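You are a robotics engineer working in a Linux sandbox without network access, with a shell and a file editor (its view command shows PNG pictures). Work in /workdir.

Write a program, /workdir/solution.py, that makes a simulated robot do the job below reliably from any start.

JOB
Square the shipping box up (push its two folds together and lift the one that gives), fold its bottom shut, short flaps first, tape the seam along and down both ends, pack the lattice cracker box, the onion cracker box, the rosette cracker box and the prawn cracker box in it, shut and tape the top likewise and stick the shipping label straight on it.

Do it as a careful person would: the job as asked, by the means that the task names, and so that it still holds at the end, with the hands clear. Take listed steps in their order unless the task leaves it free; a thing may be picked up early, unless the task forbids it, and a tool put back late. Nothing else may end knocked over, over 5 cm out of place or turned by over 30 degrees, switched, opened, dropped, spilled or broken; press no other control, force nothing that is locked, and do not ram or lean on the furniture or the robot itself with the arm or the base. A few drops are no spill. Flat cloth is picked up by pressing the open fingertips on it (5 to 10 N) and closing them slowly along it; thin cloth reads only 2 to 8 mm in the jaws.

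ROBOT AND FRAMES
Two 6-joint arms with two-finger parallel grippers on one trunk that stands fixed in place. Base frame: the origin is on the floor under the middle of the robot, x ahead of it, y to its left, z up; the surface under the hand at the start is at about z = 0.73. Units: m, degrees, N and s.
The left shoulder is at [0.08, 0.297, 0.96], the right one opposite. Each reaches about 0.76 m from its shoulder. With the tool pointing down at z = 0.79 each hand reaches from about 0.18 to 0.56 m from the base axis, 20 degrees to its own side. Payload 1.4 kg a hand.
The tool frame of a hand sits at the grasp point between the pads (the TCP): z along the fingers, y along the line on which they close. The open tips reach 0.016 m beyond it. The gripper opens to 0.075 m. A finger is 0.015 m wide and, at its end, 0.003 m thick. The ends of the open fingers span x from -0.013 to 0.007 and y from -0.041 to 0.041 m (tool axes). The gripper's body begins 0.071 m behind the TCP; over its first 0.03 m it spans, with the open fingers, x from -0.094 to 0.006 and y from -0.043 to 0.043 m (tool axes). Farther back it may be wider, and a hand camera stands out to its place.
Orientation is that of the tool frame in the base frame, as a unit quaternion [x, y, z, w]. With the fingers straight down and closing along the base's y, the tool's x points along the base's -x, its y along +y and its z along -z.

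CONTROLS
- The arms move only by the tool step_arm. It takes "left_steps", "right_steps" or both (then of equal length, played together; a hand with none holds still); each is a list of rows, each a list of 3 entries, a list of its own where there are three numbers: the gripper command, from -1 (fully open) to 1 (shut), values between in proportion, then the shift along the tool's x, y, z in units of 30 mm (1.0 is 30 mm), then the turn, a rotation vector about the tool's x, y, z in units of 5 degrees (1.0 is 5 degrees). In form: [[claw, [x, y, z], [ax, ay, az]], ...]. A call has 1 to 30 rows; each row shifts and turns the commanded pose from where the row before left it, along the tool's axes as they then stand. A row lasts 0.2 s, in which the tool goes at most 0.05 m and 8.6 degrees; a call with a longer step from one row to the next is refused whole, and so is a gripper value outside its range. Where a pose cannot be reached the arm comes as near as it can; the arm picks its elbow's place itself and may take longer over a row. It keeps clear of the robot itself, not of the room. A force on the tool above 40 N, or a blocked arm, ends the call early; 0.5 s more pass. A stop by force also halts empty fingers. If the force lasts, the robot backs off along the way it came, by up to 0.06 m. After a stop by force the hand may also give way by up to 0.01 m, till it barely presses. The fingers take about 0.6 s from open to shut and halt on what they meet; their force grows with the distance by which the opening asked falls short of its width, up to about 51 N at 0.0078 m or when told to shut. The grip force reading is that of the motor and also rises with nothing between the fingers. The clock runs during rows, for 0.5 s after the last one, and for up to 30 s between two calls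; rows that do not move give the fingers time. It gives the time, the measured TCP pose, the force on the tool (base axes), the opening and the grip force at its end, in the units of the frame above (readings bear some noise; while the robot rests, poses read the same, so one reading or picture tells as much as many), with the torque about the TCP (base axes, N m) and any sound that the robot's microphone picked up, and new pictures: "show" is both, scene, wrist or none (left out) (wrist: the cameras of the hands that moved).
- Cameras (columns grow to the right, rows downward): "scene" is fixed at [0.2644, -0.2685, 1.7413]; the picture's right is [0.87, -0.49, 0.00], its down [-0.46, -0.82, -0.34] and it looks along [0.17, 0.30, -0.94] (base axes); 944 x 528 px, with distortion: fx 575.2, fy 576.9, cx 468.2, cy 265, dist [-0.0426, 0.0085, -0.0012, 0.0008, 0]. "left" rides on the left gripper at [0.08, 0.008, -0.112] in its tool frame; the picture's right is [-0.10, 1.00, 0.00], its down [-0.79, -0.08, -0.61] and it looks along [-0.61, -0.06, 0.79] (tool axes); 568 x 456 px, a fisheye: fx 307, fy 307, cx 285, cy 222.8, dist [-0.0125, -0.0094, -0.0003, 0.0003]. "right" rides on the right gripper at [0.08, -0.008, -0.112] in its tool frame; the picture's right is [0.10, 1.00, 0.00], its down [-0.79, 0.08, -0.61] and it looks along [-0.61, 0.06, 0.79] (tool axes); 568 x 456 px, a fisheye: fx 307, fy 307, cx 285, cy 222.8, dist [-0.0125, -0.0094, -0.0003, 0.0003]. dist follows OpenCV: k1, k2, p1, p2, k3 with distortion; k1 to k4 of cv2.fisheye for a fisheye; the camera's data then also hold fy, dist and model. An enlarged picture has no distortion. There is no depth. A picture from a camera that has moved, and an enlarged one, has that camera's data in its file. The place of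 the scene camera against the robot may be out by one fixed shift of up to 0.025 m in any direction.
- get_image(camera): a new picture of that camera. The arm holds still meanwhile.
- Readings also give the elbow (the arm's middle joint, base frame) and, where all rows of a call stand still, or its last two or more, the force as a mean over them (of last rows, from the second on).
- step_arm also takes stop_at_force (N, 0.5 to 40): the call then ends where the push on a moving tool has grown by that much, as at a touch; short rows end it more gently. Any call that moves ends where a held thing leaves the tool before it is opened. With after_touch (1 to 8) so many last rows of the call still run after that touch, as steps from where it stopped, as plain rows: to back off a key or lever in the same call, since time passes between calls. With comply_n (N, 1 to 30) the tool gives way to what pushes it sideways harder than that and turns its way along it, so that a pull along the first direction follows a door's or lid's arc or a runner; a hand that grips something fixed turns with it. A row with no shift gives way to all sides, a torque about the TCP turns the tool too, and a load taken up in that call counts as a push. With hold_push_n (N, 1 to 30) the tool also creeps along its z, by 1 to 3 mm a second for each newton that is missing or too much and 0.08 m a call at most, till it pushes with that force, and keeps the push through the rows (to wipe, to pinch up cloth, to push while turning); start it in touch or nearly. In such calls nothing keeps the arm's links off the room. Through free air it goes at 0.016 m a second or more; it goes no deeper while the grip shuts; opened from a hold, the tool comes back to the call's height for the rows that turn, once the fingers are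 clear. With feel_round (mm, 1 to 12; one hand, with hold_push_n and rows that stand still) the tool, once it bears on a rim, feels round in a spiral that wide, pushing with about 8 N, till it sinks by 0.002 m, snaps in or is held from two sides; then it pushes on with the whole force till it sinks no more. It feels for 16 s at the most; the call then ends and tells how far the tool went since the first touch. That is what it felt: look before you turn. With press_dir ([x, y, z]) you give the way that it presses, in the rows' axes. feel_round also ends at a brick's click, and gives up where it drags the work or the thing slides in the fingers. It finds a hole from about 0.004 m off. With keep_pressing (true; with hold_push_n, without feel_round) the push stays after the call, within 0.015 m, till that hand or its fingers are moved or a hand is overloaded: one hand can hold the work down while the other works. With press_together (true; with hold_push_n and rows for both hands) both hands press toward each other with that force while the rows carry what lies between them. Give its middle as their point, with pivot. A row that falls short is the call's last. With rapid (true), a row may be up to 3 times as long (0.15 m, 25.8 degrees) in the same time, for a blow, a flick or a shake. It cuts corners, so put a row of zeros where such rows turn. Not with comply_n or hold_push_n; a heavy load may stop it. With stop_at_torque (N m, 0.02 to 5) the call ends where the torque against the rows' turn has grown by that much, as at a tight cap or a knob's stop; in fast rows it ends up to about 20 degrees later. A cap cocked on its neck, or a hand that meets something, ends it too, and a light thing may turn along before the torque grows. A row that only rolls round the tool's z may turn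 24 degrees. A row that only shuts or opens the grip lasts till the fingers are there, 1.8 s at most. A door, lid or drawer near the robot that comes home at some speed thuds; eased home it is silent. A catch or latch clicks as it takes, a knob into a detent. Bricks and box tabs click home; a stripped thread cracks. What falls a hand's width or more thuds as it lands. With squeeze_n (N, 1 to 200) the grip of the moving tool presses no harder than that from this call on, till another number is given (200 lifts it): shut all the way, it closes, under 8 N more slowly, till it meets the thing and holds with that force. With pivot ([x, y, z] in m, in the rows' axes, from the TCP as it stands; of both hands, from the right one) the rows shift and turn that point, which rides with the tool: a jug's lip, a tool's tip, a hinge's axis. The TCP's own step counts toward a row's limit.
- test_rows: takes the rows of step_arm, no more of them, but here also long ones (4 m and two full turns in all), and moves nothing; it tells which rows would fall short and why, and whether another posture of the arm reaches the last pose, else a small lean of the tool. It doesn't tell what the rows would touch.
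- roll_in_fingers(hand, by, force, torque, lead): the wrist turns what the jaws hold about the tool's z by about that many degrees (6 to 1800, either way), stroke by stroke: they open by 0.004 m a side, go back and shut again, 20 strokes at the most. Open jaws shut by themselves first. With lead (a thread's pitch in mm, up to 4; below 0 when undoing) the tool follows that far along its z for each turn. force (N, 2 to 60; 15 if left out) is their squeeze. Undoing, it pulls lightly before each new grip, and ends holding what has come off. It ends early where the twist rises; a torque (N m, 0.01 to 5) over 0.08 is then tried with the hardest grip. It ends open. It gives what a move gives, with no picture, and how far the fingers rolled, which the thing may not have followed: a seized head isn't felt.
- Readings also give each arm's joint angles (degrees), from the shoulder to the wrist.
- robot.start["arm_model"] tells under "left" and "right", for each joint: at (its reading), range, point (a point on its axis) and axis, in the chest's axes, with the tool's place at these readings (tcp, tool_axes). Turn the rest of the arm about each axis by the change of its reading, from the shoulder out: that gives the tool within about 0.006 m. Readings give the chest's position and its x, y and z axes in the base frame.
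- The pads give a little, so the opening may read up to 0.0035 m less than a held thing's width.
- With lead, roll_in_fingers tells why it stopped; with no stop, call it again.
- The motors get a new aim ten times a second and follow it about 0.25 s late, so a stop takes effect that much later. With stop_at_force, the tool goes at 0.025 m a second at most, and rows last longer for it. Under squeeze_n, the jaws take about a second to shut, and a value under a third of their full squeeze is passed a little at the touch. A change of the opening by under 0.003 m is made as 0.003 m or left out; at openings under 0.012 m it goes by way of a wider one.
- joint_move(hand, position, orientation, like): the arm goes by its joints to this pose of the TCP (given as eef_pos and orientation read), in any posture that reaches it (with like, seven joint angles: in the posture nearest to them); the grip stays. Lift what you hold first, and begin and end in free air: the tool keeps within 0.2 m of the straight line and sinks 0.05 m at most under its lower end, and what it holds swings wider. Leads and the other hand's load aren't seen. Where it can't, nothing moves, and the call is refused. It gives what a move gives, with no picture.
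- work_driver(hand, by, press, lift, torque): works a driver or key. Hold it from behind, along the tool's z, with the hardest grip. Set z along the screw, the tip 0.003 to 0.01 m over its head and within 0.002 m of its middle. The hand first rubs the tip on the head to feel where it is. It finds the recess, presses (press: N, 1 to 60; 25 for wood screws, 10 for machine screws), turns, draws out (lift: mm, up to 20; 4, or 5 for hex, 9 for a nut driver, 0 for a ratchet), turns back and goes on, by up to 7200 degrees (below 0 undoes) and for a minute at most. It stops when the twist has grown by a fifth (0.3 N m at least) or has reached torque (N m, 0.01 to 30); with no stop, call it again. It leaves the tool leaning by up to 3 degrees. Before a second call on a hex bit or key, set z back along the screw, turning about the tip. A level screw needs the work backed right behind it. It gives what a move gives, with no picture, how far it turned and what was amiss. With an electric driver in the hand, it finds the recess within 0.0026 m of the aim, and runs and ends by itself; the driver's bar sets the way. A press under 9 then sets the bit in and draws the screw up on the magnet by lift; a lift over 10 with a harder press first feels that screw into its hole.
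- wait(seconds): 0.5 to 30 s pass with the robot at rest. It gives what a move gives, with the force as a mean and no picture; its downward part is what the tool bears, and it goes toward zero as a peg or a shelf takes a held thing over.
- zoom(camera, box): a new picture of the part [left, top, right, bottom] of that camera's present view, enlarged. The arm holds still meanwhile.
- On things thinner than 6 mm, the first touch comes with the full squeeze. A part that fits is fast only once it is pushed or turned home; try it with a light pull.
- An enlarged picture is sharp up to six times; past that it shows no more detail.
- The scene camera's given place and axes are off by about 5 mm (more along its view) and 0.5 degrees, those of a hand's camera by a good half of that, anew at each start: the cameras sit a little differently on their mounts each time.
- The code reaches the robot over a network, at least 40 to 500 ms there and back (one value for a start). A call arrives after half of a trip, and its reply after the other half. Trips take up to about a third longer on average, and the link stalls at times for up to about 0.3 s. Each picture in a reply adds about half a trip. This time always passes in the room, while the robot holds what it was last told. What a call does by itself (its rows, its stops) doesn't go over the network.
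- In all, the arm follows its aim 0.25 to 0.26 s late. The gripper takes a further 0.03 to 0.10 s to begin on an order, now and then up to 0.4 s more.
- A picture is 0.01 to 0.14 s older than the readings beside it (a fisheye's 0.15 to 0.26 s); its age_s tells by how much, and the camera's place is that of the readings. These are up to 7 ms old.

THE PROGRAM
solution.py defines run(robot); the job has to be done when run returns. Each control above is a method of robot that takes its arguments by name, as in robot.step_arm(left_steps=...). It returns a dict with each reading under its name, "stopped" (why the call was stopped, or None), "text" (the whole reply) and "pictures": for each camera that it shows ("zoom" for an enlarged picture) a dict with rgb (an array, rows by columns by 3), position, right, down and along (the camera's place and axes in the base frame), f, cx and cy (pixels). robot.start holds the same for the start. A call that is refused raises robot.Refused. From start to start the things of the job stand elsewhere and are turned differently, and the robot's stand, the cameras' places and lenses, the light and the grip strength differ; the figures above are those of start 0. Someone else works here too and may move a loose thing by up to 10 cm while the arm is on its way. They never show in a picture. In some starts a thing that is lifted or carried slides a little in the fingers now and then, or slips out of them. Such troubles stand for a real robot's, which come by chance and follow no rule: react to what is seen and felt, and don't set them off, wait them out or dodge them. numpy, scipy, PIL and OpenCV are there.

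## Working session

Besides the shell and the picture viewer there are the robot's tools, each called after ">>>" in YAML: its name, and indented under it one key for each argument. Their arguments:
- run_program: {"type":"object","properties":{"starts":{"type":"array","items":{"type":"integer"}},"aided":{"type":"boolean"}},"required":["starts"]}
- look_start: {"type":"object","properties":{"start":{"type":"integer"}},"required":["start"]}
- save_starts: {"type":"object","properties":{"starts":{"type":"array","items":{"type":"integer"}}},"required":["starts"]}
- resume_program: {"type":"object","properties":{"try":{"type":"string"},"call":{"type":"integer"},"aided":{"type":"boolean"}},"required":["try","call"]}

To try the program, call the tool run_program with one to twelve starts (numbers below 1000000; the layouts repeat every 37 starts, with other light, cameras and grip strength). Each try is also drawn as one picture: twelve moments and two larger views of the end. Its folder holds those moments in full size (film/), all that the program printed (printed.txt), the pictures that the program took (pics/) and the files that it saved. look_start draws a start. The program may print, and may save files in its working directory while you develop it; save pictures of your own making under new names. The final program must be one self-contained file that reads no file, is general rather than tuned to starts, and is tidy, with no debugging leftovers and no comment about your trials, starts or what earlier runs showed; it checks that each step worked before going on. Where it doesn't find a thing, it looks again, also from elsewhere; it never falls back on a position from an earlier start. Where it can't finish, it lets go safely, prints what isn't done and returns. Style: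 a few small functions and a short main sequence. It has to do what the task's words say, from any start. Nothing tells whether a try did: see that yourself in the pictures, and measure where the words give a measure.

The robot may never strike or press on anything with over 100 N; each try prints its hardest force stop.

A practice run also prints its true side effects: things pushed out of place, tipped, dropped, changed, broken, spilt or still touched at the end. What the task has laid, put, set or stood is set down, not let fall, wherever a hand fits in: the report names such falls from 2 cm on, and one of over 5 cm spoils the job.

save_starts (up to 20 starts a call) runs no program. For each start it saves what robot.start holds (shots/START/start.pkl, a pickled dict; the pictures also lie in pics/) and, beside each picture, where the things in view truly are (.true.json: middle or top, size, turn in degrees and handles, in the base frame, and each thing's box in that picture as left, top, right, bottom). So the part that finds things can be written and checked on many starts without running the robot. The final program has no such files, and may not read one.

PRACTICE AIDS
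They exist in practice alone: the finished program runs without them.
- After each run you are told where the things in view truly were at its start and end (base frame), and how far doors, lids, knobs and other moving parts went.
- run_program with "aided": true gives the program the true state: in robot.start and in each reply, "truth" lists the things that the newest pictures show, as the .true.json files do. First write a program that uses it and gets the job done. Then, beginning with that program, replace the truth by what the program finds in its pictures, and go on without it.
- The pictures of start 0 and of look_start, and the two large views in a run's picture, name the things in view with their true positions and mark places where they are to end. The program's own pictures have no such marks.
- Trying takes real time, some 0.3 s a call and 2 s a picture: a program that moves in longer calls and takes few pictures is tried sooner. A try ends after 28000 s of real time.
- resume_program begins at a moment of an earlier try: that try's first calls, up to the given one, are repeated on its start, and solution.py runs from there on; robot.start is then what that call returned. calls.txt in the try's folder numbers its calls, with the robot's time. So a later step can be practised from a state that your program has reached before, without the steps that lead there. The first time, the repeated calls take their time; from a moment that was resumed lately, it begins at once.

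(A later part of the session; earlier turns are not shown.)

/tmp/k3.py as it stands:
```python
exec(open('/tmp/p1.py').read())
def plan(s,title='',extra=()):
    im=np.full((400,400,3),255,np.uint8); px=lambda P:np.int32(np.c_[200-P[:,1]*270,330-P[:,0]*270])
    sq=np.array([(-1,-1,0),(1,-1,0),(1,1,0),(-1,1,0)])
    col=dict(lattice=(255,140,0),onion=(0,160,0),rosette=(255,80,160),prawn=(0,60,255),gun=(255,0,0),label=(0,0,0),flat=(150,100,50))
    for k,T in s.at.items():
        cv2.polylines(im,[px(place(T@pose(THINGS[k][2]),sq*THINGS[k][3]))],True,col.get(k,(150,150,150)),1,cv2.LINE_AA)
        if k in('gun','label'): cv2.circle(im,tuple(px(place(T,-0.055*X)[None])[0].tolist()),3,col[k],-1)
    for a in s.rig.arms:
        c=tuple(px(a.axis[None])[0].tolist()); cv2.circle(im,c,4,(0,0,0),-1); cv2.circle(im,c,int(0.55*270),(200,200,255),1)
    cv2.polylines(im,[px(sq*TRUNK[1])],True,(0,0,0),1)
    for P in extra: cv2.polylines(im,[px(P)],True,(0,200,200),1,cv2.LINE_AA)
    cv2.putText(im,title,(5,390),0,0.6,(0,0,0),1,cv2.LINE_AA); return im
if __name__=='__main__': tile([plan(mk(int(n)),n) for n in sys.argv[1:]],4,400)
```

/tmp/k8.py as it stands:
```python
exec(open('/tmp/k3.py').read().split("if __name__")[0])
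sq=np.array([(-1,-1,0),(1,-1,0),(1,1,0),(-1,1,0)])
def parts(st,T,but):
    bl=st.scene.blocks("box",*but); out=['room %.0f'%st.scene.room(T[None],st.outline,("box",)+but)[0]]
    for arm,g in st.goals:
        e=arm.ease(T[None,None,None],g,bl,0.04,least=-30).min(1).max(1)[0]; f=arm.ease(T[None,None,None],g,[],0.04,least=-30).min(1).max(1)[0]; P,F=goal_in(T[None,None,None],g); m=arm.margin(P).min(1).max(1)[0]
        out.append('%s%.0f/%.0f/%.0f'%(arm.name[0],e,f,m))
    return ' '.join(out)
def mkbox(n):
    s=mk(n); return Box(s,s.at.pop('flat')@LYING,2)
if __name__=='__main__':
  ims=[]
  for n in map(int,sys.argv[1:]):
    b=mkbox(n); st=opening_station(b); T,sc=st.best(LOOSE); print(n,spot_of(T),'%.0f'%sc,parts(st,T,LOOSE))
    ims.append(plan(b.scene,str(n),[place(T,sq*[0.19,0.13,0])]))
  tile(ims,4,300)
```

```bash
cd /workdir; cat src/f_box.py
```

```text
# ---------------------------------------------------------------- the shipping box

FOOTPRINT = grid((-0.11, -0.04, 0.04, 0.11), (-0.08, 0, 0.08), [0])
LEFT, RIGHT, NEAR, FAR = range(4)
BOTTOM_UP, TOP_UP = (dict(upper=np.full(4, angle), lower=np.full(4, 90 - angle)) for angle in (90., 0.))
RESTS = (pose(UPRIGHT * Z), pose(0.844 * Z, spin(1, -90)), pose(0.814 * Z, spin(0, 90)))
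FOLDS = [dict(upper=np.array(angles, float)) for angles in (
    (0, 0, 0, 0), (90, 0, 0, 0), (0, 90, 0, 0), (90, 90, 0, 50), (90, 45, 0, 15), (90, 90, 0, 0), (90, 90, 53, 53),
    (90, 90, 0, 30), (90, 90, 45, 30), (90, 90, 90, 90))]


def skew(shear, wall):
    """From the middle of a sheared box to the frame that fits its near (-1) or far (1) wall."""
    return pose(0.081 * wall * (toward(shear) - Y))


def prised(shear):
    """From the frame of the flat box to that of the box that lies there opened a little."""
    return pose((-0.02, 0, 0)) @ LYING @ skew(2, -1) @ skew(shear, 1)


class Station:
    """Some work at the box: the height of its frame, the spot liked for it, the turns allowed and the hands' goals."""

    def __init__(self, scene, z, liked, turns, goals, outline=FOOTPRINT):
        self.scene, self.z, self.liked, self.turns, self.goals, self.outline = scene, z, liked, np.array(turns), goals, outline

    def rate(self, frames, but=(), least=-10):
        """Scores frames by their room and by how easy the goals are.

        A goal may hold several poses, of which the easiest counts, or several stages of those.
        """
        blocks, score = self.scene.blocks("box", *but), self.scene.room(frames, self.outline, ("box",) + but)
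        for arm, goal in self.goals:
            good = score > least
            score[good] = np.minimum(score[good], arm.ease(frames[good, None, None], goal, blocks, 0.04, least=least).min(1).max(1))
        return score

    def best(self, but=(), enough=14):
        """A frame at which the goals are easy, as near to the liked spot as may be, and its score."""
        spots = grid(np.arange(0.26, 0.6, 0.012), np.arange(-0.34, 0.12, 0.012), self.liked[2] + self.turns)
        costs, best = length((spots - self.liked) * [25, 25, 0.12]), (-np.inf, None, None)
        for part in np.array_split(costs.argsort(), 12):
            if enough - costs[part[0]] > best[0]:
                frames = level(spots[part], self.z)
                score = self.rate(frames, but, max(-15, best[0] + costs[part[0]]))
                best = max(best, *zip(np.minimum(score, enough) - costs[part], frames, score), key=lambda choice: choice[0])
        return best[1:]


class Box:
    """The opened box: the frame of its middle, its shear, and the angles of its upper and lower flaps."""

    def __init__(self, scene, T, shear):
        self.scene, self.rig, self.T, self.shear = scene, scene.rig, T, shear
        self.upper, self.lower = np.zeros((2, 4))
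        self.grip, self.taped, self.packed = None, False, []
        scene.box = self

    @property
    def empty(self):
        return self.lower.max() < 45

    @property
    def lying(self):
        return self.T[2, 2] < 0.7

    @property
    def closing(self):
        """Whether the work has got to the flaps that are on top."""
        return not self.lying and self.shear > 52 and (not self.taped or len(self.packed) == len(CRACKERS))

    def wall(self, wall):
        return self.T @ skew(self.shear, wall)

    def faces(self):
        return carton(self.shear, self.upper, self.lower)

    def blocks(self):
        return [(pose(middle, frame(np.cross(a, b), a)), np.array([length(a), length(b), 0.002]))
                for middle, a, b in moved(self.T, self.faces())]

    def fit(self, views, lost, reach, shear, bend):
        """Fits the frame, the shear and the upper flaps to views; returns the share of the outline that shows.

        If the box is lost, it is sought first, turned by up to that angle.
        """
        if lost:
            spots = grid(*[np.arange(-0.14, 0.14, 0.013) * (1 + lost / 200)] * 2, range(-lost, lost + 1, 8)) + self.T[:3, 3] * [1, 1, 0]
            spot = next(search(views, model((moved(pose(R=self.T[:3, :3]), self.faces()), "card")), self.T[2, 3], spots, 1))
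            self.T, reach = level(spot, self.T[2, 3]) @ pose(R=self.T[:3, :3]), 0.02
        near = self.wall(-1)
        fit = Fit(lambda x: moved(nudged(near, x[:6]) @ skew(x[6], 1), carton(x[6], x[7:], self.lower)), ["card"] * 12,
                  np.r_[np.zeros(6), self.shear, self.upper],
                  np.r_[[5 if lost else 1] * 2, 400 * reach, reach, reach, 0.011 if lost else 0.003, shear, np.broadcast_to(bend, 4)], views, reach)
        self.shear, self.upper = fit.x[6], fit.x[7:]
        self.T = nudged(near, fit.x[:6] * [0, 0, 1, 1, 1, 0]) @ skew(self.shear, 1)
        return fit.share

    def lighting(self, views):
        """Scores the taped, empty box by whether it is dark inside or bright on its bottom, as its outline is the same either way up."""
        P = place(self.T, grid(np.linspace(-0.09, 0.09, 12), (-0.06, -0.04, 0.04, 0.06), [LID if self.empty else 0.131]))
        shades = [shade for view in views if place(inverse(self.T), view.T[:3, 3])[2] > 0.2 for shade in view.shades(P)]
        if len(shades) < 8 or self.packed or not self.taped:
            return 0
        return np.clip(np.median(shades) + 0.7, -0.3, 0.3) * (0.6 if self.empty else -0.6)

    def look(self, reach=0.015, shear=2, bend=5, or_else=(), unlikely=(), searches=(0, 40)):
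        """Corrects what is known of the box from pictures, and returns how far it is from where it was.

        or_else and unlikely list other states that it may be in.
        """
        views, before, tried = self.scene.views(self.T[:3, 3]), self.T, []
        for lost in searches:
            for doubt, state in [(0, {})] + [(0.03, state) for state in or_else] + [(0.12, state) for state in unlikely]:
                box = copy.copy(self)
                vars(box).update(state)
                share = box.fit(views, lost, reach, shear, bend)
                area = sum(view.covered(box.blocks(), "card", before[:3, 3]) for view in views)
                tried.append((share + 40 * area + box.lighting(views) - doubt - 0.04 * bool(lost), share, box))
            _, share, box = max(tried, key=lambda trial: trial[0])
            if share > (0.58 if not lost else 0.33 if self.grip else 0.45):
                vars(self).update(vars(box))
                return length(self.T[:3, 3] - before[:3, 3])
        raise Trouble("the box is not where it should be")

    def locate(self):
        """Finds the box anew, however it has come to lie, and how far its flaps are folded."""
        spots, states = [spot_of(self.T) + (0, 0, turn) for turn in (0, 180)], []
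        if self.empty and not self.taped:
            plain = dict(upper=np.zeros(4))
            states += [dict(plain, T=level(spots[0], STANDING), shear=shear) for shear in (15, 42, 70, 90)]
            states += [dict(plain, T=level(spot, FLAT) @ prised(shear), shear=shear) for spot in spots for shear in (2, 25, 50, 80)]
        elif self.taped and not self.packed:
            states += [dict(BOTTOM_UP, T=level(spots[0], STANDING))]
            states += [dict(TOP_UP, T=level(spot, 0) @ rest) for spot in spots for rest in RESTS]
        self.look(0.02, 8, 8, states + FOLDS[::3] * self.closing, searches=[88])
        if self.closing:
            self.look(0.015, 4, 12, FOLDS)
        if self.lying and self.shear < 12:
            self.T, self.shear = lengthwise(self.scene.views(self.T[:3, 3]), level(spot_of(self.T), FLAT)) @ LYING, 2

    def take(self, arm, wall, grip):
        """Grips the near or far upper flap; grip gives the hand's pose for its side and the flap's angle."""
        def goal():
            return self.wall(wall) @ grip(arm.side, self.upper[FAR if wall > 0 else NEAR])

        for _ in range(4):
            away = self.way_off(arm, goal())
            self.scene.transit(arm, shifted(goal(), away), 0.06 if self.shear > 55 else 0.04)
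            if self.look() > 0.02:
                continue
            self.rig.settle({arm: shifted(goal(), 0.6 * away)}, tries=1)
            self.rig.settle({arm: goal()})
            self.rig.grip(arm, 0, 4, squeeze_n=200)
            if arm.width > 0.001:
                return self.hold(arm, wall)
            self.leave(arm)
        raise Trouble("the %s hand got no grip on the flap" % arm.name)

    def hold(self, arm, wall):
        self.grip = arm, wall, inverse(self.wall(wall)) @ arm.pose

    def bend(self, grip, angle):
        """Turns the flap that is held to this angle."""
        arm, wall, _ = self.grip
        flap = FAR if wall > 0 else NEAR
        held = arm.pose @ inverse(grip(arm.side, self.upper[flap]))
        for stage in np.linspace(self.upper[flap], angle, int(abs(angle - self.upper[flap]) / 20 + 1.6))[1:]:
            self.rig.settle({arm: grip(arm.side, stage)}, held)
            self.upper[flap] = stage
        self.hold(arm, wall)

    def leave(self, arm):
        self.grip = None if self.grip and self.grip[0] is arm else self.grip
        self.rig.grip(arm, 0.052, 2)
        self.rig.go({arm: shifted(arm.pose, self.way_off(arm, arm.pose))}, speed=0.02)

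    def way_off(self, arm, T):
        """The shift that takes open fingers off a flap: back along them as far as the arm can, else out past its edge."""
        ways = np.array([(0.07, 0.035), (0.04, 0.05), (0.015, 0.06), (-0.005, 0.07)]) @ [-T[:3, 2], self.T[:3, 2]]
        return arm.easiest(pose(), shifted(T, ways), self.scene.blocks("box"))[0][:3, 3] - T[:3, 3]

    def carry(self, goal, lift):
        """Takes the box by the flap that is held to a new frame, with its lowest edge lift above the table."""
        arm, wall, grip = self.grip
        grip, faces = skew(self.shear, wall) @ grip, self.faces()
        corners = (grid([1], (-1, 1), (-1, 1)) @ faces).reshape(-1, 3)
        way = [blend(self.T, goal, share) for share in np.linspace(0, 1, 7)]
        way = [raised(B, TABLE + lift - place(B, corners)[:, 2].min()) for B in way]
        arm.carry(None, 1.2, inverse(grip)[:3, 3])
        for stage in (way[:3], way[3:5], way[5:]):
            self.rig.go({arm: [B @ grip for B in stage]}, learn=0.6, speed=0.015, turn=5)
        arm.carry(None)
        self.rig.settle({arm: goal @ grip}, learn=0.6)
        check(arm.width > 0.001, "the box slipped out of the %s hand" % arm.name)
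        self.T = goal


def next_slide(scene, F, goal, outline, points):
    """The best stage on the way from frame F to the goal, and the points at which the hands press for that."""
    rig, blocks = scene.rig, scene.blocks("box")
    way = spot_of(goal) - spot_of(F)
    way[2] = wrapped(way[2])
    steps = np.vstack([way, grid(*[np.arange(-0.12, 0.13, 0.02)] * 2, range(-36, 37, 9))])
    frames = level(spot_of(F) + steps * np.linspace(0, 1, 4)[:, None, None], F[2, 3])
    room = scene.room(frames, outline, ("box",))
    fine = (room.min(0) > min(2, room[0, 0] - 3)) & (np.abs(steps) < (0.15, 0.15, 46)).all(1)
    for i in np.argsort(length((steps - way) * [1, 1, 0.003]) + ~fine)[:200]:
        P = place(frames[:, i], points)
        easy = [np.minimum(arm.ease(pose(), pressing(arm, P), blocks, 0.02).min(0), 10) for arm in rig.arms]
        score = np.minimum(easy[0][:, None], easy[1]) * ((P[:, :, None, 1] - P[:, None, :, 1]).min(0) > 0.115)
        if score.max() > 4:
            pair = np.unravel_index((score + 15 * length(points[:, None] - points) * (score > 4)).argmax(), score.shape)
            return frames[1:, i], dict(zip(rig.arms, points[list(pair)]))
    raise Trouble("the box cannot be slid to where it is needed")


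def slide(box, station, points, lying=pose()):
    """Slides the flat or the closed box, under two pressing hands, to where the work at it is easy."""
    scene, rig = box.scene, box.rig
    goal, best = station.best(enough=12)

    def hands(F, z=0., force=0.):
        return {arm: (raised(pressing(arm, place(F, point)), z), -force * Z) for arm, point in chosen.items()}

    for _ in range(7):
        F = box.T @ inverse(lying)
        if station.rate(F[None])[0] > min(7, best - 3) or apart(F, goal) < 0.018:
            return
        frames, chosen = next_slide(scene, F, goal, station.outline, points)
        for arm, (T, _) in hands(F, 0.015).items():
            scene.transit(arm, backed(T, 0.03), 0.02)
        if box.look(0.015, 0.1, 0.1) > 0.02:
            continue
        rig.go(hands(box.T @ inverse(lying), 0.015), speed=0.015)
        rig.go(hands(box.T @ inverse(lying), 0, 5), learn=0.6, touching=rig.arms, speed=0.007)
        for F in frames:
            rig.go(hands(F, 0, 5), learn=0.6, touching=rig.arms, speed=0.01)
        box.T = F @ lying
        for _ in range(4):
            box.look(0.025, 0.1, 0.1)
            lack = difference(frames[-1] @ lying, box.T)
            if apart(frames[-1] @ lying, box.T) < 0.01 or length(lack[3:]) > 0.05:
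                break
            F = nudged(F, lack)
            rig.go(hands(F, 0, 5), learn=0.3, touching=rig.arms, speed=0.007)
            box.T = nudged(box.T, lack / 2)
        rig.go({arm: [arm.pose, backed(arm.pose, 0.06)] for arm in rig.arms}, speed=0.015)
        box.look(0.02, 0.1, 0.1)


# ---------------------------------------------------------------- squaring up

FLAT_OUTLINE = grid(np.linspace(-0.19, 0.19, 7), np.linspace(-0.13, 0.13, 5), [0])


def opening_station(box):
    (left, right), (x, y, heading) = box.rig.arms, spot_of(box.T)
    goals = [(left, (at_fold(1, 0.214), 12 * X - 16 * Z)), (right, at_fold(-1, 0.22)), (right, (at_fold(-1, 0.19), -18 * X)),
             (right, shifted(at_fold(-1, 0.06), 0.16 * Z))]
    goals += [(left, prised(25) @ skew(25, 1) @ T) for T in SCOOP]
    return Station(box.scene, FLAT, (x, y, np.clip(wrapped(heading + 90), -20, 15) - 90), range(-42, 43, 6), goals, FLAT_OUTLINE)


def prise(box, first):
    """Pushes the flat box's two folds together and lifts the right one, so that the box stays a little open.

    The right fingertips try heights about the first: too low, the fold does not give; too high, they ride over it.
    """
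    scene, rig, (left, right) = box.scene, box.rig, box.rig.arms
    F = box.T @ inverse(LYING)
    pin, pusher = (arm.easiest(F, at_fold(arm.side, 0.217), scene.blocks("box"), 0)[0] for arm in rig.arms)
    scene.transit(left, F @ raised(pin, 0.05), 0)
    scene.transit(right, F @ raised(pusher, 0.05), 0)
    if box.look(0.015, 0.1, 0.1) > 0.02:
        return
    F = box.T @ inverse(LYING)
    rig.settle({left: raised(pin, 0.02), right: raised(pusher, 0.02)}, F)
    rig.go({left: raised(pin, -0.014), right: raised(pusher, -0.014)}, F, speed=0.005)
    pin, pusher = (pose((inverse(F) @ arm.pose)[:3, 3], T[:3, :3]) for arm, T in ((left, pin), (right, pusher)))

    def push(stages):
        """Stages are the force and the height of the right hand; returns how far that is from where it landed."""
        rig.go({left: [(pin, (2 + 0.4 * force) * X - (6 + 0.4 * force) * Z) for force, _ in stages],
                right: [(shifted(pusher, (x + 0.016 * (force == 0), 0, z)), -force * X) for force, z in stages]}, F, speed=0.01)
        return (inverse(F) @ right.pose - pusher)[[0, 2], 3]

    rig.go({left: [(pin, -6 * Z), (pin, 3 * X - 6 * Z)], right: [raised(pusher, 0.008), shifted(pusher, (-0.075, 0, 0.006))]}, F, speed=0.012)
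    x, bias = (inverse(F) @ right.pose - pusher)[[0, 2], 3] - [0, 0.006]
    for height in np.maximum(first + np.array([0, 0.002, -0.002, -0.004, 0.001]), 0.001):
        for _ in range(4):
            reached, z = push([(0, height - bias), (4, height - bias)])
            bias += z - height
            if abs(z - height) < 0.001:
                break
        x = reached
        if x - push([(10, height), (12, height + 0.025), (26, height + 0.03), (24, height + 0.07)])[0] > 0.025:
            arc = [shifted(pusher, (x - 0.162, 0, 0) + 0.162 * toward(angle)[[0, 2, 1]]) for angle in (55, 80, 60, 45, 28)]
            rig.go({left: (pin, 4 * X - 6 * Z), right: [(T, -4 * X) for T in arc[:2]] + arc[2:]}, F, speed=0.015)
            break
        push([(12, height), (0, height)])
    rig.go({left: [pin, shifted(pin, (-0.02, 0, 0.1))], right: shifted(inverse(F) @ right.pose, (0.03, 0, 0.05))}, F, speed=0.015)
    box.look(0.02, 6, 2, [dict(T=F @ prised(25), shear=25)])


def unfold(box):
    for height in (0.008, 0.0055, 0.003, 0.007, 0.0045):
        slide(box, opening_station(box), grid((-0.15, -0.08, 0.08, 0.15), (-0.08, 0, 0.08), [0.004]), LYING)
        prise(box, height)
        if box.shear > 12:
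            return
        box.shear, box.upper, box.T = 2, np.zeros(4), level(spot_of(box.T), FLAT) @ LYING
    raise Trouble("the flat box would not open")


def standing_station(box):
    left = box.rig.left
    goals = [(left, raised(skew(42, 1) @ LIFTING_GRIP, z)) for z in (0, 0.05)] + [(left, skew(42, -1) @ near_grip(42)(1))]
    return Station(box.scene, STANDING, (0.44, -0.08, -70), range(-30, 61, 10), goals, FOOTPRINT @ [X, toward(42), Z])


def stand_up(box):
    """Takes the lying box by the flap on top and stands it on its top flaps."""
    scene, rig, left = box.scene, box.rig, box.rig.left
    grip = LIFTING_GRIP
    goal = standing_station(box).best()[0]
    scene.watch(rig.right, min(goal, box.T, key=lambda T: T[1, 3]))
    for _ in range(3):
        scene.transit(left, raised(box.wall(1) @ SCOOP[0], 0.05), 0.064)
        if box.look(0.015, 4, 2) < 0.02:
            break
    for T in SCOOP[:2]:
        rig.settle({left: T}, box.wall(1))
    left.jaws = 0
    rig.go({left: SCOOP[2]}, box.wall(1), hold=5, squeeze_n=6)
    rig.go({left: SCOOP[3]}, box.wall(1), speed=0.012)
    rig.grip(left, 0, squeeze_n=200)
    check(left.width > 0.001, "the left hand got no grip on the flap")
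    box.shear, box.grip = 42, (left, 1, grip)
    box.T = left.pose @ inverse(skew(42, 1) @ grip)
    box.carry(goal, 0.03)
    box.leave(left)
    box.look(0.02, 10)


def square(box):
    """Bends the walls' creases past square, so that they spring back by little."""
    rig, (left, right), B = box.rig, box.rig.arms, box.wall(-1)
    held, start = inverse(B) @ left.pose, shifted(on_right_wall(box.shear), 0.05 * X)
    lifted = [raised(on_right_wall(shear), 0.025) for shear in (60, 85, 100, 114, 95, 75, 60)]
    box.scene.transit(right, B @ raised(start, 0.025), 0)
    rig.settle({left: raised(held, 0.025)}, B)
    rig.go({right: lifted[:3]}, B, speed=0.015)
    rig.settle({left: raised(held, 0.025), right: lifted[3]}, B)
    rig.go({left: raised(held, 0.025), right: lifted[4:]}, B, speed=0.015)
    rig.settle({left: raised(held, -0.003), right: shifted(lifted[-1], 0.03 * X)}, B)
    box.shear, box.T = 68, B @ skew(68, 1)
    box.look(0.015, 8)
    check(box.shear > 52, "the box did not stay square")
```

```bash
cd /workdir; cat dev/o.sh dev/g.sh; dev/o.sh 136; ls tries 2>/dev/null | tail -3; ls | head -30; cat /tmp/st.py
```

```text
#!/bin/bash
# o.sh RUN: one line per start with its steps and troubles
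for d in /workdir/runs/$1_start*; do echo -n "${d##*start}: "; grep -a -E -o '^== [0-9]+|Trouble: [a-zA-Z ]*|EXC.*|UNDONE|DONE|STOP [0-9]+|False' $d/log.txt | sed 's/== //; s/Trouble: /!/; s/False/F/' | tr '\n' '|' | sed -E 's/(F\|){4,}/F..|/g' | cut -c1-${W:-600}; echo; done
#!/bin/bash
# g.sh RUN START "from regex" lines [skip]
grep -m1 -E "$3" -A $4 /workdir/runs/$1_start$2/log.txt | tail -n +${5:-1} | sed -E 's/\[[lr] gap[^]]*\]//g; s/ [lr]-?[0-9]+,-?[0-9]+,-?[0-9]+//g; s/\(row [0-9]+: /(/g; s/ degrees\)/)/g; s/short by //g' | cut -c1-${W:-200}
148: 0|1|2|3|4|5|6|7|F|8|9|10|STOP 746|11|12|13|14|99|DONE|

149: 0|F|1|2|3|4|5|6|STOP 508|STOP 522|7|F|STOP 727|8|9|10|11|12|13|14|99|DONE|

150: 0|1|2|3|4|5|6|7|8|9|10|11|12|13|14|99|DONE|

154: 0|F|F|1|2|!the left hand got no grip on the flap stand|52|102|!the left hand got no grip on the flap stand|152|202|!the left hand got no grip on the flap stand|252|302|!the left hand got no grip on the flap stand|352|402|!the left hand got no grip on the flap stand|452|

157: 0|F|1|2|3|4|5|6|7|F..|!the prawn cracker box could not be packed pack|57|106|107|F|!the prawn cracker box could not be packed pack|157|206|207|!the prawn cracker box could not be packed pack|257|306|307|!the prawn cracker box could not be packed pack|357|406|407|F|F|F|!the prawn cracker box could not be packed pack|457|

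170: 0|STOP 99|F|F|1|2|3|4|5|6|7|F..|!the lattice was not found pack take take|57|106|107|F..|!the lattice was not found pack take take|157|206|207|F..|!the lattice was not found pack take take|257|306|307|F..|!the lattice was not found pack take take|357|406|407|F..|!the lattice was not found pack take take|457|

176: 0|F|1|2|3|4|5|6|7|F..|8|9|10|11|STOP 938|12|13|14|99|DONE|

179: 0|F|F|F|1|!the box is not where it should be unfold slide look|51|101|STOP 244|!the left hand cannot reach far enough unfold prise transit|151|201|STOP 370|!the left hand cannot reach far enough unfold prise transit|251|301|STOP 515|STOP 592|STOP 593|STOP 594|STOP 595|!the left hand cannot reach far enough unfold prise transit|351|401|STOP 664|!the left hand cannot reach far enough unfold prise transit|451|

182: 0|F|STOP 130|F|F|1|!the flat box would not open unfold|51|101|2|3|4|5|6|7|F..|!the rosette cracker box could not be packed pack|57|106|107|F..|STOP 1053|F..|8|9|10|11|12|13|14|99|DONE|

184: 0|1|2|3|4|5|6|7|F|F|8|9|!the near flap did not go down fold|59|109|10|11|12|13|14|99|DONE|

dev
lay.py
pics
runs
shots
solution.py
src
start0
exec(open('/tmp/h2.py').read())
def load(d,tag,look=None):
    d='/workdir/runs/'+d.replace('_','_start'); data=pickle.load(open(f'{d}/state_{tag}.pkl','rb'))
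    objs={k:c.__new__(c) for k,c in dict(scene=Scene,rig=Rig,left=Arm,right=Arm,box=Box).items()}
    def dec(v): return objs[v[1:]] if isinstance(v,str) and v[:1]=='@' else type(v)(map(dec,v)) if isinstance(v,(tuple,list)) else v
    for k,o in objs.items(): vars(o).update({a:dec(v) for a,v in data[k].items()})
    s=objs['scene']; s.form={n:THINGS[n] if n=='gun' else f for n,f in s.form.items()}; s.rig.robot=Fake(0); s.dir=d
    if look:
        L=pickle.load(open(f'{d}/look_{look}.pkl','rb')); s.L=L
        for k in ('T','shear','upper','lower'): setattr(s.box,k,L[k])
        for T,_,_,(_,name,_) in L['views']:
            for a in s.rig.arms:
                if a.name==name: a.aim=T@inverse(a.mount); a.q=a.ik(a.aim)
    return s
```

```bash
cd /workdir; W=230 dev/g.sh 136 154 "^== 0" 130 | cut -c1-230 | head -135; ls runs/136_start154 | head -30
```

```text
== 0 make_room #55 t=90 spot (0.368,-0.052,-80) 14
 #56 take l lat 8 lat -1,3/1; lat False; lat -0,2/1; w75 False spot (0.368,-0.052,-80) 14
 #68 take l oni 8 oni -1,7/1; w54 True
 #76 put oni (0.550,0.200,-30) oni -3,11/1; spot (0.368,-0.052,-80) 14
 #85 take l ros 5 ros -1,6/1; w55 True
 #93 put ros (0.600,0.100,150) ros -1,11/1; spot (0.368,-0.052,-80) 14
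 #103 take l lat 8 lat -0,1/1; w54 True
 #112 put lat (0.475,0.175,30) lat 1,15/4; spot (0.368,-0.052,-80) 14 spot (0.368,-0.052,-80) 14
 #122 take l pra 6 pra 1,10/1; w56 True
 #131 put pra (0.500,0.075,150) pra -1,10/0; spot (0.368,-0.052,-80) 14
== 1 unfold #140 t=270 spot (0.368,-0.280,-128) -5
 #145 slide (0.258,-0.275,-164) mv1 2[-0,0,0,0] 91 T2[0,-,0,0] e3,2,-1/1 
 #152 slide (0.368,-0.277,-134) mv3 2[-0,0,0,0] 86 T2[0,-0,-0,0] e1,3,-0/1 
 #155 slide (0.368,-0.277,-134) mv2 2[-0,0,0,0] 86 T2[0,-0,-0,0] e1,3,-1/1 
 #158 slide (0.369,-0.280,-129) mv2 2[-0,0,0,0] 73 T2[0,-0,-0,0] e1,2,-0/1 
 #161 slide (0.369,-0.280,-129) mv1 2[-0,0,0,0] 83 T2[0,-,-0,0] e2,3,-1/1 
 #167 prise (0.371,-0.277,-129) mv3 2[-0,0,0,0] 97 T2[0,-0,-0,0] e3,6,-0/0  SHORT 170 r (arm would meet robot's body; 0.005 m and 0.0)
 #182 prise (0.345,-0.261,-137) mv31 4[0,0,-0,0] 95/62 T2[0,-,-,0] e2,3,2/0  spot (0.368,-0.268,-128) -5 JUMPr moved 1 1 0.9s
 #188 slide (0.345,-0.260,-136) mv1 2[-0,0,-0,-0] 92 T2[0,0,0,0] e2,4,0/1 
 #196 slide (0.355,-0.270,-136) mv14 2[-0,0,-0,-0] 90 T2[0,0,0,0] e2,4,-0/1 
 #200 slide (0.365,-0.275,-132) mv7 2[-0,0,-0,-0] 89 T2[0,0,-0,0] e2,3,-0/1 
 #204 slide (0.373,-0.274,-128) mv7 2[-0,0,-0,0] 85 T2[0,0,0,0] e2,3,-0/1 
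 #208 slide (0.372,-0.273,-128) mv1 2[-0,0,-0,-0] 93 T2[0,0,0,0] e1,4,-0/0 
 #214 prise (0.373,-0.271,-128) mv3 2[-0,0,-0,-0] 95 T2[0,0,0,0] e3,6,-0/0  SHORT 216 r (arm would meet robot's body; 0.005 m and 0.0)
 #241 prise (0.370,-0.242,-135) mv29 4[-0,0,0,-1] 93/52 T2[0,-,0,0] e4,4,1/0  spot (0.368,-0.268,-128) -5 JUMPr moved 2 0 0.8s
 #247 slide (0.369,-0.241,-135) mv2 2[-0,0,-0,-0] 93 T2[0,-0,0,0] e2,5,-1/0 
 #255 slide (0.368,-0.268,-132) mv1 2[-0,0,-0,0] 88 T2[0,-0,0,0] e1,3,-0/1 
 #259 slide (0.368,-0.267,-132) mv1 2[-0,0,-0,0] 90 T2[0,-0,0,0] e2,4,-1/0 
 #264 prise (0.370,-0.266,-132) mv2 2[-0,0,-0,-0] 93 T2[0,-0,0,0] e3,5,-1/0  SHORT 267 r (arm would meet robot's body; 0.005 m and 0.0)
 #287 prise (0.400,-0.201,-145) mv72 3[-1,0,0,0] 55/32/91/92 T2[0,-,0,0] e4,6,1/0  spot (0.368,-0.268,-128) -5 JUMPr moved 0 1 0.8s
 #293 slide (0.399,-0.202,-145) mv1 2[-0,0,-0,0] 96 T2[0,-0,0,0] e2,5,0/1 
 #301 slide (0.371,-0.269,-132) mv4 2[-0,0,-0,0] 90 T2[0,-0,-0,0] e1,3,-0/1 
 #305 slide (0.367,-0.271,-128) mv3 2[-0,0,-0,0] 88 T2[0,-0,-0,0] e1,3,-0/0 
 #309 slide (0.368,-0.270,-128) mv1 2[-0,0,-0,0] 96 T2[0,-0,-0,0] e2,4,-0/0 
 #314 prise (0.369,-0.268,-128) mv2 2[-0,0,-0,0] 96 T2[0,-0,-0,0] e3,6,-0/0  SHORT 317 r (arm would meet robot's body; 0.005 m and 0.0)
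 #325 prise (0.393,-0.241,-129) mv46 23[0,-0,-0,-1] 52/83 T22[1,-0,0,0] e3,5,1/0 
== 2 stand_up #325 t=583 spot (0.392,-0.088,-70) 17 JUMPr moved 1 0 2.2s
 #331 stand_up (0.392,-0.242,-129) mv2 23[1,0,-0,-0] 84 T22[1,-0,0,0] e2,4,2/0  SHORT 332 l (arm would meet robot's body; 0.006 m and 0.0) SHORT 333 l (arm would meet robot's body; 0.012 m and 0.0) SHORT 334 l (arm would meet robo
 #338 Trouble: the left hand got no grip on the flap stand_up check
== 52 recover #338 t=605 JUMPl moved 1 0 0.9s
 #348 locate (0.395,-0.243,-129) mv3 22[2,-2,-2,-0] 88/9/8/12/19/85/88/15/5/43/27/22/4 T22[1,-0,0,0] e4,3,1/0 
== 102 stand_up #348 t=619 spot (0.392,-0.088,-70) 17 SHORT 350 l (arm would meet robot's body; 0.014 m and 3.0)
 #353 stand_up (0.393,-0.242,-128) mv2 23[1,-2,-2,-1] 86 T22[1,-0,0,0] e2,4,1/0  SHORT 354 l (arm would meet robot's body; 0.007 m and 1.0) SHORT 355 l (arm would meet robot's body; 0.011 m and 1.0) SHORT 356 l (arm would meet rob
 #360 Trouble: the left hand got no grip on the flap stand_up check
== 152 recover #360 t=641 JUMPl moved 1 1 0.8s
 #370 locate (0.395,-0.243,-129) mv2 23[2,-2,-1,-1] 87/9/7/14/18/83/87/15/10/43/31/22/5 T22[1,-0,0,0] e4,3,2/0 
== 202 stand_up #370 t=654 spot (0.392,-0.088,-70) 17 SHORT 372 l (arm would meet robot's body; 0.013 m and 2.0)
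 #375 stand_up (0.394,-0.243,-129) mv1 23[1,-2,-1,-1] 86 T22[1,-0,0,0] e3,4,1/0  SHORT 376 l (arm would meet robot's body; 0.007 m and 0.0) SHORT 377 l (arm would meet robot's body; 0.012 m and 0.0) SHORT 378 l (arm would meet rob
 #382 Trouble: the left hand got no grip on the flap stand_up check
== 252 recover #382 t=675 JUMPl moved 1 1 0.9s
 #392 locate (0.395,-0.243,-129) mv2 23[2,-3,-2,-0] 85/7/7/14/4/85/86/28/6/44/36/19/8 T22[1,-0,0,0] e4,3,1/0 
== 302 stand_up #392 t=688 spot (0.392,-0.088,-70) 17 SHORT 394 l (arm would meet robot's body; 0.013 m and 2.0)
 #397 stand_up (0.394,-0.243,-128) mv2 23[1,-3,-2,-0] 85 T22[1,-0,0,0] e3,4,1/0  SHORT 398 l (arm would meet robot's body; 0.007 m and 0.0) SHORT 399 l (arm would meet robot's body; 0.012 m and 0.0) SHORT 400 l (arm would meet rob
 #404 Trouble: the left hand got no grip on the flap stand_up check
== 352 recover #404 t=710 JUMPl moved 1 0 0.8s
 #414 locate (0.395,-0.243,-129) mv2 23[1,-2,-2,-1] 87/8/7/7/11/87/86/27/5/43/38/12/14 T22[1,-0,0,0] e4,3,2/0 
== 402 stand_up #414 t=722 spot (0.392,-0.088,-70) 17 SHORT 416 l (arm would meet robot's body; 0.016 m and 3.0)
 #419 stand_up (0.393,-0.243,-128) mv2 22[1,-2,-2,-1] 86 T22[1,-0,0,0] e3,4,1/0  SHORT 420 l (arm would meet robot's body; 0.007 m and 1.0) SHORT 421 l (arm would meet robot's body; 0.012 m and 1.0) SHORT 422 l (arm would meet rob
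 #426 Trouble: the left hand got no grip on the flap stand_up check
== 452 recover #426 t=744
calls.txt
film
film.png
find_102_15.pkl
find_106_16.pkl
find_121_17.pkl
find_125_18.pkl
find_140_19.pkl
find_55_1.pkl
find_55_2.pkl
find_55_3.pkl
find_55_4.pkl
find_55_5.pkl
find_55_6.pkl
find_55_7.pkl
find_55_8.pkl
find_59_9.pkl
find_67_10.pkl
find_67_11.pkl
find_71_12.pkl
find_84_13.pkl
find_88_14.pkl
log.txt
look_145.pkl
look_152.pkl
look_155.pkl
look_158.pkl
look_161.pkl
look_167.pkl
look_182.pkl
```

```bash
cd /workdir; cat /tmp/k12.py; cat /tmp/k10.py; W=200 dev/g.sh 136 179 "^== 0" 42; W=200 dev/g.sh 136 182 "^== 1" 3; for r in 176 184 157 170; do W=200 dev/g.sh 136 $r "^== 1 " 0; done;  for r in 129 132 134; do W=200 dev/g.sh 135 $r "^== 1 " 0; done
```

```text
exec(open('/tmp/k10.py').read().split("if __name__=='__main__':\n  ims")[0])
ims=[]
for a in sys.argv[1:]:
    d,t=a.split(':'); b=load(d,t).box; ex=[place(b.T@inverse(LYING),sq*[0.19,0.13,0]) if b.shear<12 else place(b.T,sq*[0.11,0.08,0])]
    ims.append(plan(b.scene,a,ex)); print(a,' '.join('%s %.0f'%(n[:3],readiness(b.scene,n)[1]) for n in LOOSE if n in b.scene.at))
tile(ims,4,360)
exec(open('/tmp/k8.py').read().split("if __name__=='__main__':\n  ims")[0]); exec(open('/tmp/st.py').read().split('\n',1)[1])
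def getbox(n):
    if '_' in n:
        b=load(n,0).box
        for a in b.rig.arms: a.folded=Arm(a.name,a.side).folded
        return b
    return mkbox(int(n))
def stations(b): return dict(zip('op st tu pa sL sR tB tT'.split(),[opening_station(b), standing_station(b), turning_station(b), packing_station(b)]+[short_flap_station(b,a) for a in b.rig.arms]+[taping_station(b,z) for z in (STANDING,UPRIGHT)]))
if __name__=='__main__':
  ims=[]
  for n in sys.argv[1:]:
    b=getbox(n); ex=[]; print(n,'table',spot_of(b.scene.at['table']),'label',spot_of(b.scene.at['label']),'flat',spot_of(b.T))
    for k,st in stations(b).items():
        T,sc=st.best(LOOSE)
        if sc<10: print('  ',k,spot_of(T),'%.0f'%sc,parts(st,T,LOOSE)); ex.append(place(T,sq*([0.19,0.13,0] if k=='op' else [0.11,0.08,0])))
    ims.append(plan(b.scene,str(n),ex))
  tile(ims,4,300)
== 0 make_room #55 t=113 gun False; gun False; gun False; gun -4,-4/0;
 #75 take r gun 7 gun -9,-9/0; w22 True
 #82 put gun (0.000,-0.675,-30) inhand 0 -18,0,1 79 gun -6,-5/0; spot (0.356,-0.052,-80) 15
 #92 take l lat 8 lat -4,4/-0; w54 True
 #100 put lat (0.525,0.275,150) lat -3,6/0; spot (0.356,-0.052,-80) 15
 #110 take l ros 8 ros -2,2/0; w54 True
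 #118 put ros (0.525,0.125,0) ros -5,3/-0; spot (0.356,-0.052,-80) 15
== 1 unfold #126 t=293 spot (0.380,-0.004,-128) -4
 #131 slide (0.259,-0.252,-131) mv1 2[-0,0,-0,-0] 93 T2[0,-,0,0] e-7,-0,-0/-0 
 #139 slide (0.304,-0.202,-136) mv104 2[0,0,0,-0] 50/90 T2[0,-,-0,0] e-5,0,-1/0 
 #143 slide (0.304,-0.203,-136) mv1 2[-0,0,-0,-0] 94 T2[0,-0,-0,0] e-5,-1,-0/0 
 #148 slide (0.302,-0.202,-137) mv2 2[-0,0,-0,-0] 92 T2[0,-0,-0,0] e-7,1,-0/-1 
 #156 slide (0.299,-0.187,-141) mv135 2[-0,0,-0,-0] 47/93 T2[0,-0,-0,0] e-5,-0,-0/0 
 #160 slide (0.298,-0.187,-141) mv1 2[-0,0,-0,-0] 95 T2[0,-0,-0,0] e-6,0,-0/0 
 #165 slide (0.297,-0.187,-141) mv0 2[-0,0,-0,-0] 94 T2[0,-0,-0,0] e-6,0,-0/-0 
 #173 slide (0.292,-0.163,-147) mv129 2[-0,0,-0,-0] 53/94 T2[0,-0,-0,0] e-6,0,-0/0 
 #177 slide (0.292,-0.163,-148) mv0 2[-0,0,-0,-0] 95 T2[0,-0,-0,0] e-6,1,-0/0 
 #182 slide (0.291,-0.162,-148) mv1 2[-0,0,-0,-0] 94 T2[0,-0,-0,0] e-7,2,-0/-0 
 #190 slide (0.288,-0.144,-153) mv131 2[-0,0,-0,-0] 3/95 T2[0,-0,-0,0] e-7,0,-0/0 
 #194 slide (0.289,-0.143,-153) mv1 2[-0,0,-0,-0] 96 T2[0,-0,-0,0] e-6,0,-0/0 
 #199 slide (0.291,-0.145,-153) mv3 2[-0,0,-0,-0] 88 T2[0,-,-0,0] e-4,-2,-1/0 
 #207 slide (0.349,-0.023,-135) mv0 2[-0,0,-0,-0] 6/11 T2[0,0,0,0] e17,-36,-0/54 FAILED
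 #207 Trouble: the box is not where it should be unfold slide look
== 51 recover #207 t=434
 #216 locate (0.333,0.057,165) mv82 3[-2,-1,1,-1] 91/11/3/4/5/91/58/18/25/90/38/16/8 T2[-1,0,0,0] e-3,2,1/-0 
== 101 unfold #219 t=453 spot (0.380,-0.004,-128) -4 SHORT 221 r (arm would meet other arm; 0.023 m and 1.0)
 #224 slide (0.332,0.057,165) mv1 2[-2,-1,1,-1] 89 T2[-1,0,0,0] e-4,2,-0/0  SHORT 225 l (arm would meet other arm; 0.006 m and 0.0) SHORT 226 l (arm would meet other arm; 0.005 m and 0.0) SHORT 227 l 
 #232 slide (0.333,0.056,165) mv71 2[-2,-1,1,-1] 7/89 T2[-1,-,0,0] e-4,1,-1/0  SHORT 233 r (arm would meet robot's body; 0.005 m and 1.0)
 #236 slide (0.332,0.057,165) mv1 2[-2,-1,1,-1] 94 T2[-1,-,0,0] e-4,1,-1/-0  JUMPl moved 0 1 3.7s JUMPr moved 0 1 1.1s SHORT 240 r (arm would meet other arm; 0.003 m and 1.0)
 #243 slide (0.333,0.057,165) mv0 2[-2,-1,1,-1] 90 T2[-1,-,0,0] e-4,1,-1/0  STOP 244 in row 2 (left hand): the arm was blocked (arm near the other    SHORT 245 l (arm would meet other arm; 0.004 m and
 #251 slide (0.332,0.056,165) mv72 2[-2,-1,1,-1] 9/90 T2[-1,-,0,0] e-4,1,-1/0  SHORT 252 r (arm would meet robot's body; 0.011 m and 2.0)
 #255 slide (0.332,0.058,165) mv1 2[-2,-1,1,-1] 90 T2[-1,-,0,0] e-5,2,-1/-0  JUMPl moved 0 0 3.8s JUMPr moved 0 0 1.2s
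 #262 slide (0.333,0.057,165) mv1 2[-2,-1,1,-1] 94 T2[-1,-,0,0] e-3,2,-1/-0  SHORT 263 l (arm would meet other arm; 0.006 m and 0.0) SHORT 264 l (arm would meet other arm; 0.003 m and 0.0) SHORT 265 l
 #270 slide (0.333,0.056,165) mv70 2[-2,-1,1,-1] 8/90 T2[-1,-,0,0] e-3,0,-1/0  SHORT 271 r (arm would meet robot's body; 0.013 m and 2.0)
 #274 slide (0.332,0.057,165) mv1 2[-2,-1,1,-1] 91 T2[-1,-,0,0] e-4,2,-1/-0  JUMPl moved 0 0 3.8s JUMPr moved 0 1 1.2s
 #281 slide (0.333,0.057,165) mv1 2[-2,-1,1,-1] 93 T2[-1,-,0,0] e-3,2,-1/0  SHORT 282 l (arm would meet other arm; 0.006 m and 0.0) SHORT 283 l (arm would meet other arm; 0.004 m and 0.0) SHORT 284 l 
 #289 slide (0.332,0.056,165) mv71 2[-2,-1,1,-1] 10/87 T2[-1,-,0,0] e-4,1,-1/0  SHORT 290 r (arm would meet robot's body; 0.012 m and 2.0)
 #293 slide (0.332,0.057,165) mv1 2[-2,-1,1,-1] 91 T2[-1,-,0,0] e-4,2,-1/0  JUMPl moved 0 0 3.7s JUMPr moved 0 1 1.2s
 #300 slide (0.333,0.057,165) mv1 2[-2,-1,1,-1] 92 T2[-1,-,0,0] e-4,1,-1/0  SHORT 301 l (arm would meet other arm; 0.008 m and 0.0) SHORT 302 l (arm would meet other arm; 0.004 m and 0.0) SHORT 303 l 
 #308 slide (0.332,0.056,165) mv71 2[-2,-1,1,-1] 9/89 T2[-1,-,0,0] e-4,1,-1/-0  SHORT 309 r (arm would meet robot's body; 0.01 m and 2.0)
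 #312 slide (0.332,0.057,165) mv1 2[-2,-1,1,-1] 94 T2[-1,-,0,0] e-4,2,-1/-0  JUMPl moved 1 1 3.7s JUMPr moved 0 1 1.2s
 #319 slide (0.333,0.057,165) mv1 2[-2,-1,1,-1] 91 T2[-1,-,0,0] e-3,2,-1/0  SHORT 320 l (arm would meet other arm; 0.004 m and 0.0) SHORT 321 l (arm would meet other arm; 0.004 m and 0.0) SHORT 322 l 
 #327 slide (0.333,0.056,165) mv71 2[-2,-1,1,-1] 8/94 T2[-1,-,0,0] e-4,1,-1/0  SHORT 328 r (arm would meet robot's body; 0.013 m and 2.0)
== 1 unfold #134 t=250 spot (0.428,-0.244,-116) 9 JUMPl moved 3 0 1.7s JUMPr moved 3 0 0.8s
 #141 slide (0.411,-0.276,-152) mv1 2[-0,0,-0,0] 96 T2[0,-0,0,0] e7,-2,0/-1 
 #149 slide (0.424,-0.245,-119) mv5 2[-0,0,-0,-0] 92 T2[0,-0,0,0] e7,-3,-0/-1 
 #153 slide (0.424,-0.245,-119) mv1 2[0,0,-0,-0] 95 T2[0,-0,0,0] e8,-2,-0/-1 
== 1 unfold #160 t=367 spot (0.440,-0.256,-110) 10
== 1 unfold #184 t=332 spot (0.380,-0.112,-134) 2
== 1 unfold #124 t=269 spot (0.440,-0.232,-113) 13
== 1 unfold #141 t=283 spot (0.440,-0.268,-110) 9
== 1 unfold #144 t=305 spot (0.452,-0.208,-104) 11
== 1 unfold #143 t=297 spot (0.404,-0.244,-122) 5
== 1 unfold #120 t=251 spot (0.392,-0.292,-122) -0
```

```bash
cd /workdir; sed -n 1,40p /tmp/k8.py; time python3 /tmp/k10.py 136_154 136_179 136_184 135_134 135_132 136_182
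```

```text
exec(open('/tmp/k3.py').read().split("if __name__")[0])
sq=np.array([(-1,-1,0),(1,-1,0),(1,1,0),(-1,1,0)])
def parts(st,T,but):
    bl=st.scene.blocks("box",*but); out=['room %.0f'%st.scene.room(T[None],st.outline,("box",)+but)[0]]
    for arm,g in st.goals:
        e=arm.ease(T[None,None,None],g,bl,0.04,least=-30).min(1).max(1)[0]; f=arm.ease(T[None,None,None],g,[],0.04,least=-30).min(1).max(1)[0]; P,F=goal_in(T[None,None,None],g); m=arm.margin(P).min(1).max(1)[0]
        out.append('%s%.0f/%.0f/%.0f'%(arm.name[0],e,f,m))
    return ' '.join(out)
def mkbox(n):
    s=mk(n); return Box(s,s.at.pop('flat')@LYING,2)
if __name__=='__main__':
  ims=[]
  for n in map(int,sys.argv[1:]):
    b=mkbox(n); st=opening_station(b); T,sc=st.best(LOOSE); print(n,spot_of(T),'%.0f'%sc,parts(st,T,LOOSE))
    ims.append(plan(b.scene,str(n),[place(T,sq*[0.19,0.13,0])]))
  tile(ims,4,300)
136_154 table [  0.361  -0.377 -44.249] label [  0.565  -0.112 -39.043] flat [   0.258   -0.276 -163.515]
   op [   0.38    -0.028 -128.   ] 1 room 4 l10/15/41 r3/3/24 r1/1/29 r37/37/37 l1/1/7 l14/14/14 l14/14/14 l15/15/15
   tu [  0.368  -0.196 -27.   ] 10 room 10 l15/18/18 l13/13/13 r12/12/12 r12/12/17
   tT [  0.392  -0.172 -40.   ] 4 room 8 l10/10/17 l32/32/32 r45/45/45 r29/29/43 l41/41/41 l19/19/43 l9/9/33 r8/21/23 r8/21/23 r36/36/37 r11/11/11 r4/4/11 r6/6/5 l5/5/7 r31/50/50
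136_179 table [  0.349  -0.309 -45.154] label [  0.549  -0.095 -39.713] flat [   0.26    -0.251 -130.992]
   op [   0.392    0.008 -122.   ] -0 room -0 l13/15/44 r10/10/35 r3/3/40 r37/37/37 l-0/-0/2 l9/9/9 l9/9/9 l17/17/17
   tu [  0.356  -0.196 -21.   ] 8 room 8 l17/22/22 l19/19/19 r8/17/17 r8/12/18
   tT [  0.38   -0.124 -40.   ] -6 room -5 l8/8/9 l27/27/27 r40/40/44 r27/27/41 l49/49/49 l21/21/51 l15/15/29 r-6/30/32 r-6/30/32 r34/34/35 r20/20/20 r4/4/21 r14/14/14 l-2/-2/-2 r22/51/51
136_184 table [  0.415  -0.31  -44.393] label [  0.667  -0.012 -41.345] flat [   0.27    -0.224 -146.92 ]
   op [   0.416   -0.016 -122.   ] 7 room 10 l15/15/40 r18/18/40 r7/7/45 r42/42/42 l7/7/7 l12/12/12 l14/14/14 l18/18/18
   tu [  0.44   -0.004 -15.   ] 3 room 4 l12/12/12 l12/12/12 r12/24/24 r3/20/20
   tT [  0.404  -0.04  -22.   ] -6 room 25 l8/8/12 l16/16/23 r48/48/48 r26/26/50 l43/43/55 l19/19/53 l15/15/39 r-3/25/26 r-3/25/26 r40/40/39 r18/18/18 r4/4/13 r16/16/14 l-6/-6/-6 r45/45/45
135_134 table [  0.409  -0.392 -46.335] label [  0.62   -0.128 -46.208] flat [   0.293   -0.267 -136.481]
   op [   0.392   -0.292 -122.   ] -0 room 0 l1/1/22 r3/17/47 r7/17/48 r48/48/48 l-0/-0/35 l13/13/39 l13/13/40 l46/46/46
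   tT [  0.428  -0.172 -40.   ] 8 room 8 l20/20/20 l35/35/35 r48/48/48 r28/28/53 l37/37/37 l18/18/40 l8/8/30 r8/23/24 r8/23/24 r38/38/37 r13/13/13 r8/8/12 r10/10/9 l12/12/12 r34/51/51
135_132 table [  0.429  -0.386 -45.878] label [  0.691  -0.101 -54.695] flat [   0.355   -0.312 -133.836]
   tT [  0.476  -0.088 -28.   ] 7 room 7 l20/20/20 l36/36/36 r42/42/42 r25/25/43 l43/43/43 l20/20/45 l10/10/33 r8/25/26 r19/19/20 r38/38/37 r18/18/18 r9/9/14 r18/18/17 l10/10/10 r37/37/37
136_182 table [  0.503  -0.383 -45.547] label [  0.743  -0.119 -48.808] flat [   0.411   -0.277 -152.401]
   pa [  0.464  -0.064 -66.   ] 3 room 3 r11/11/11 r7/7/7 l4/4/4 l18/18/18 l13/13/13 l22/22/22 l18/18/18
real	0m8.162s
user	0m8.102s
sys	0m0.139s
```

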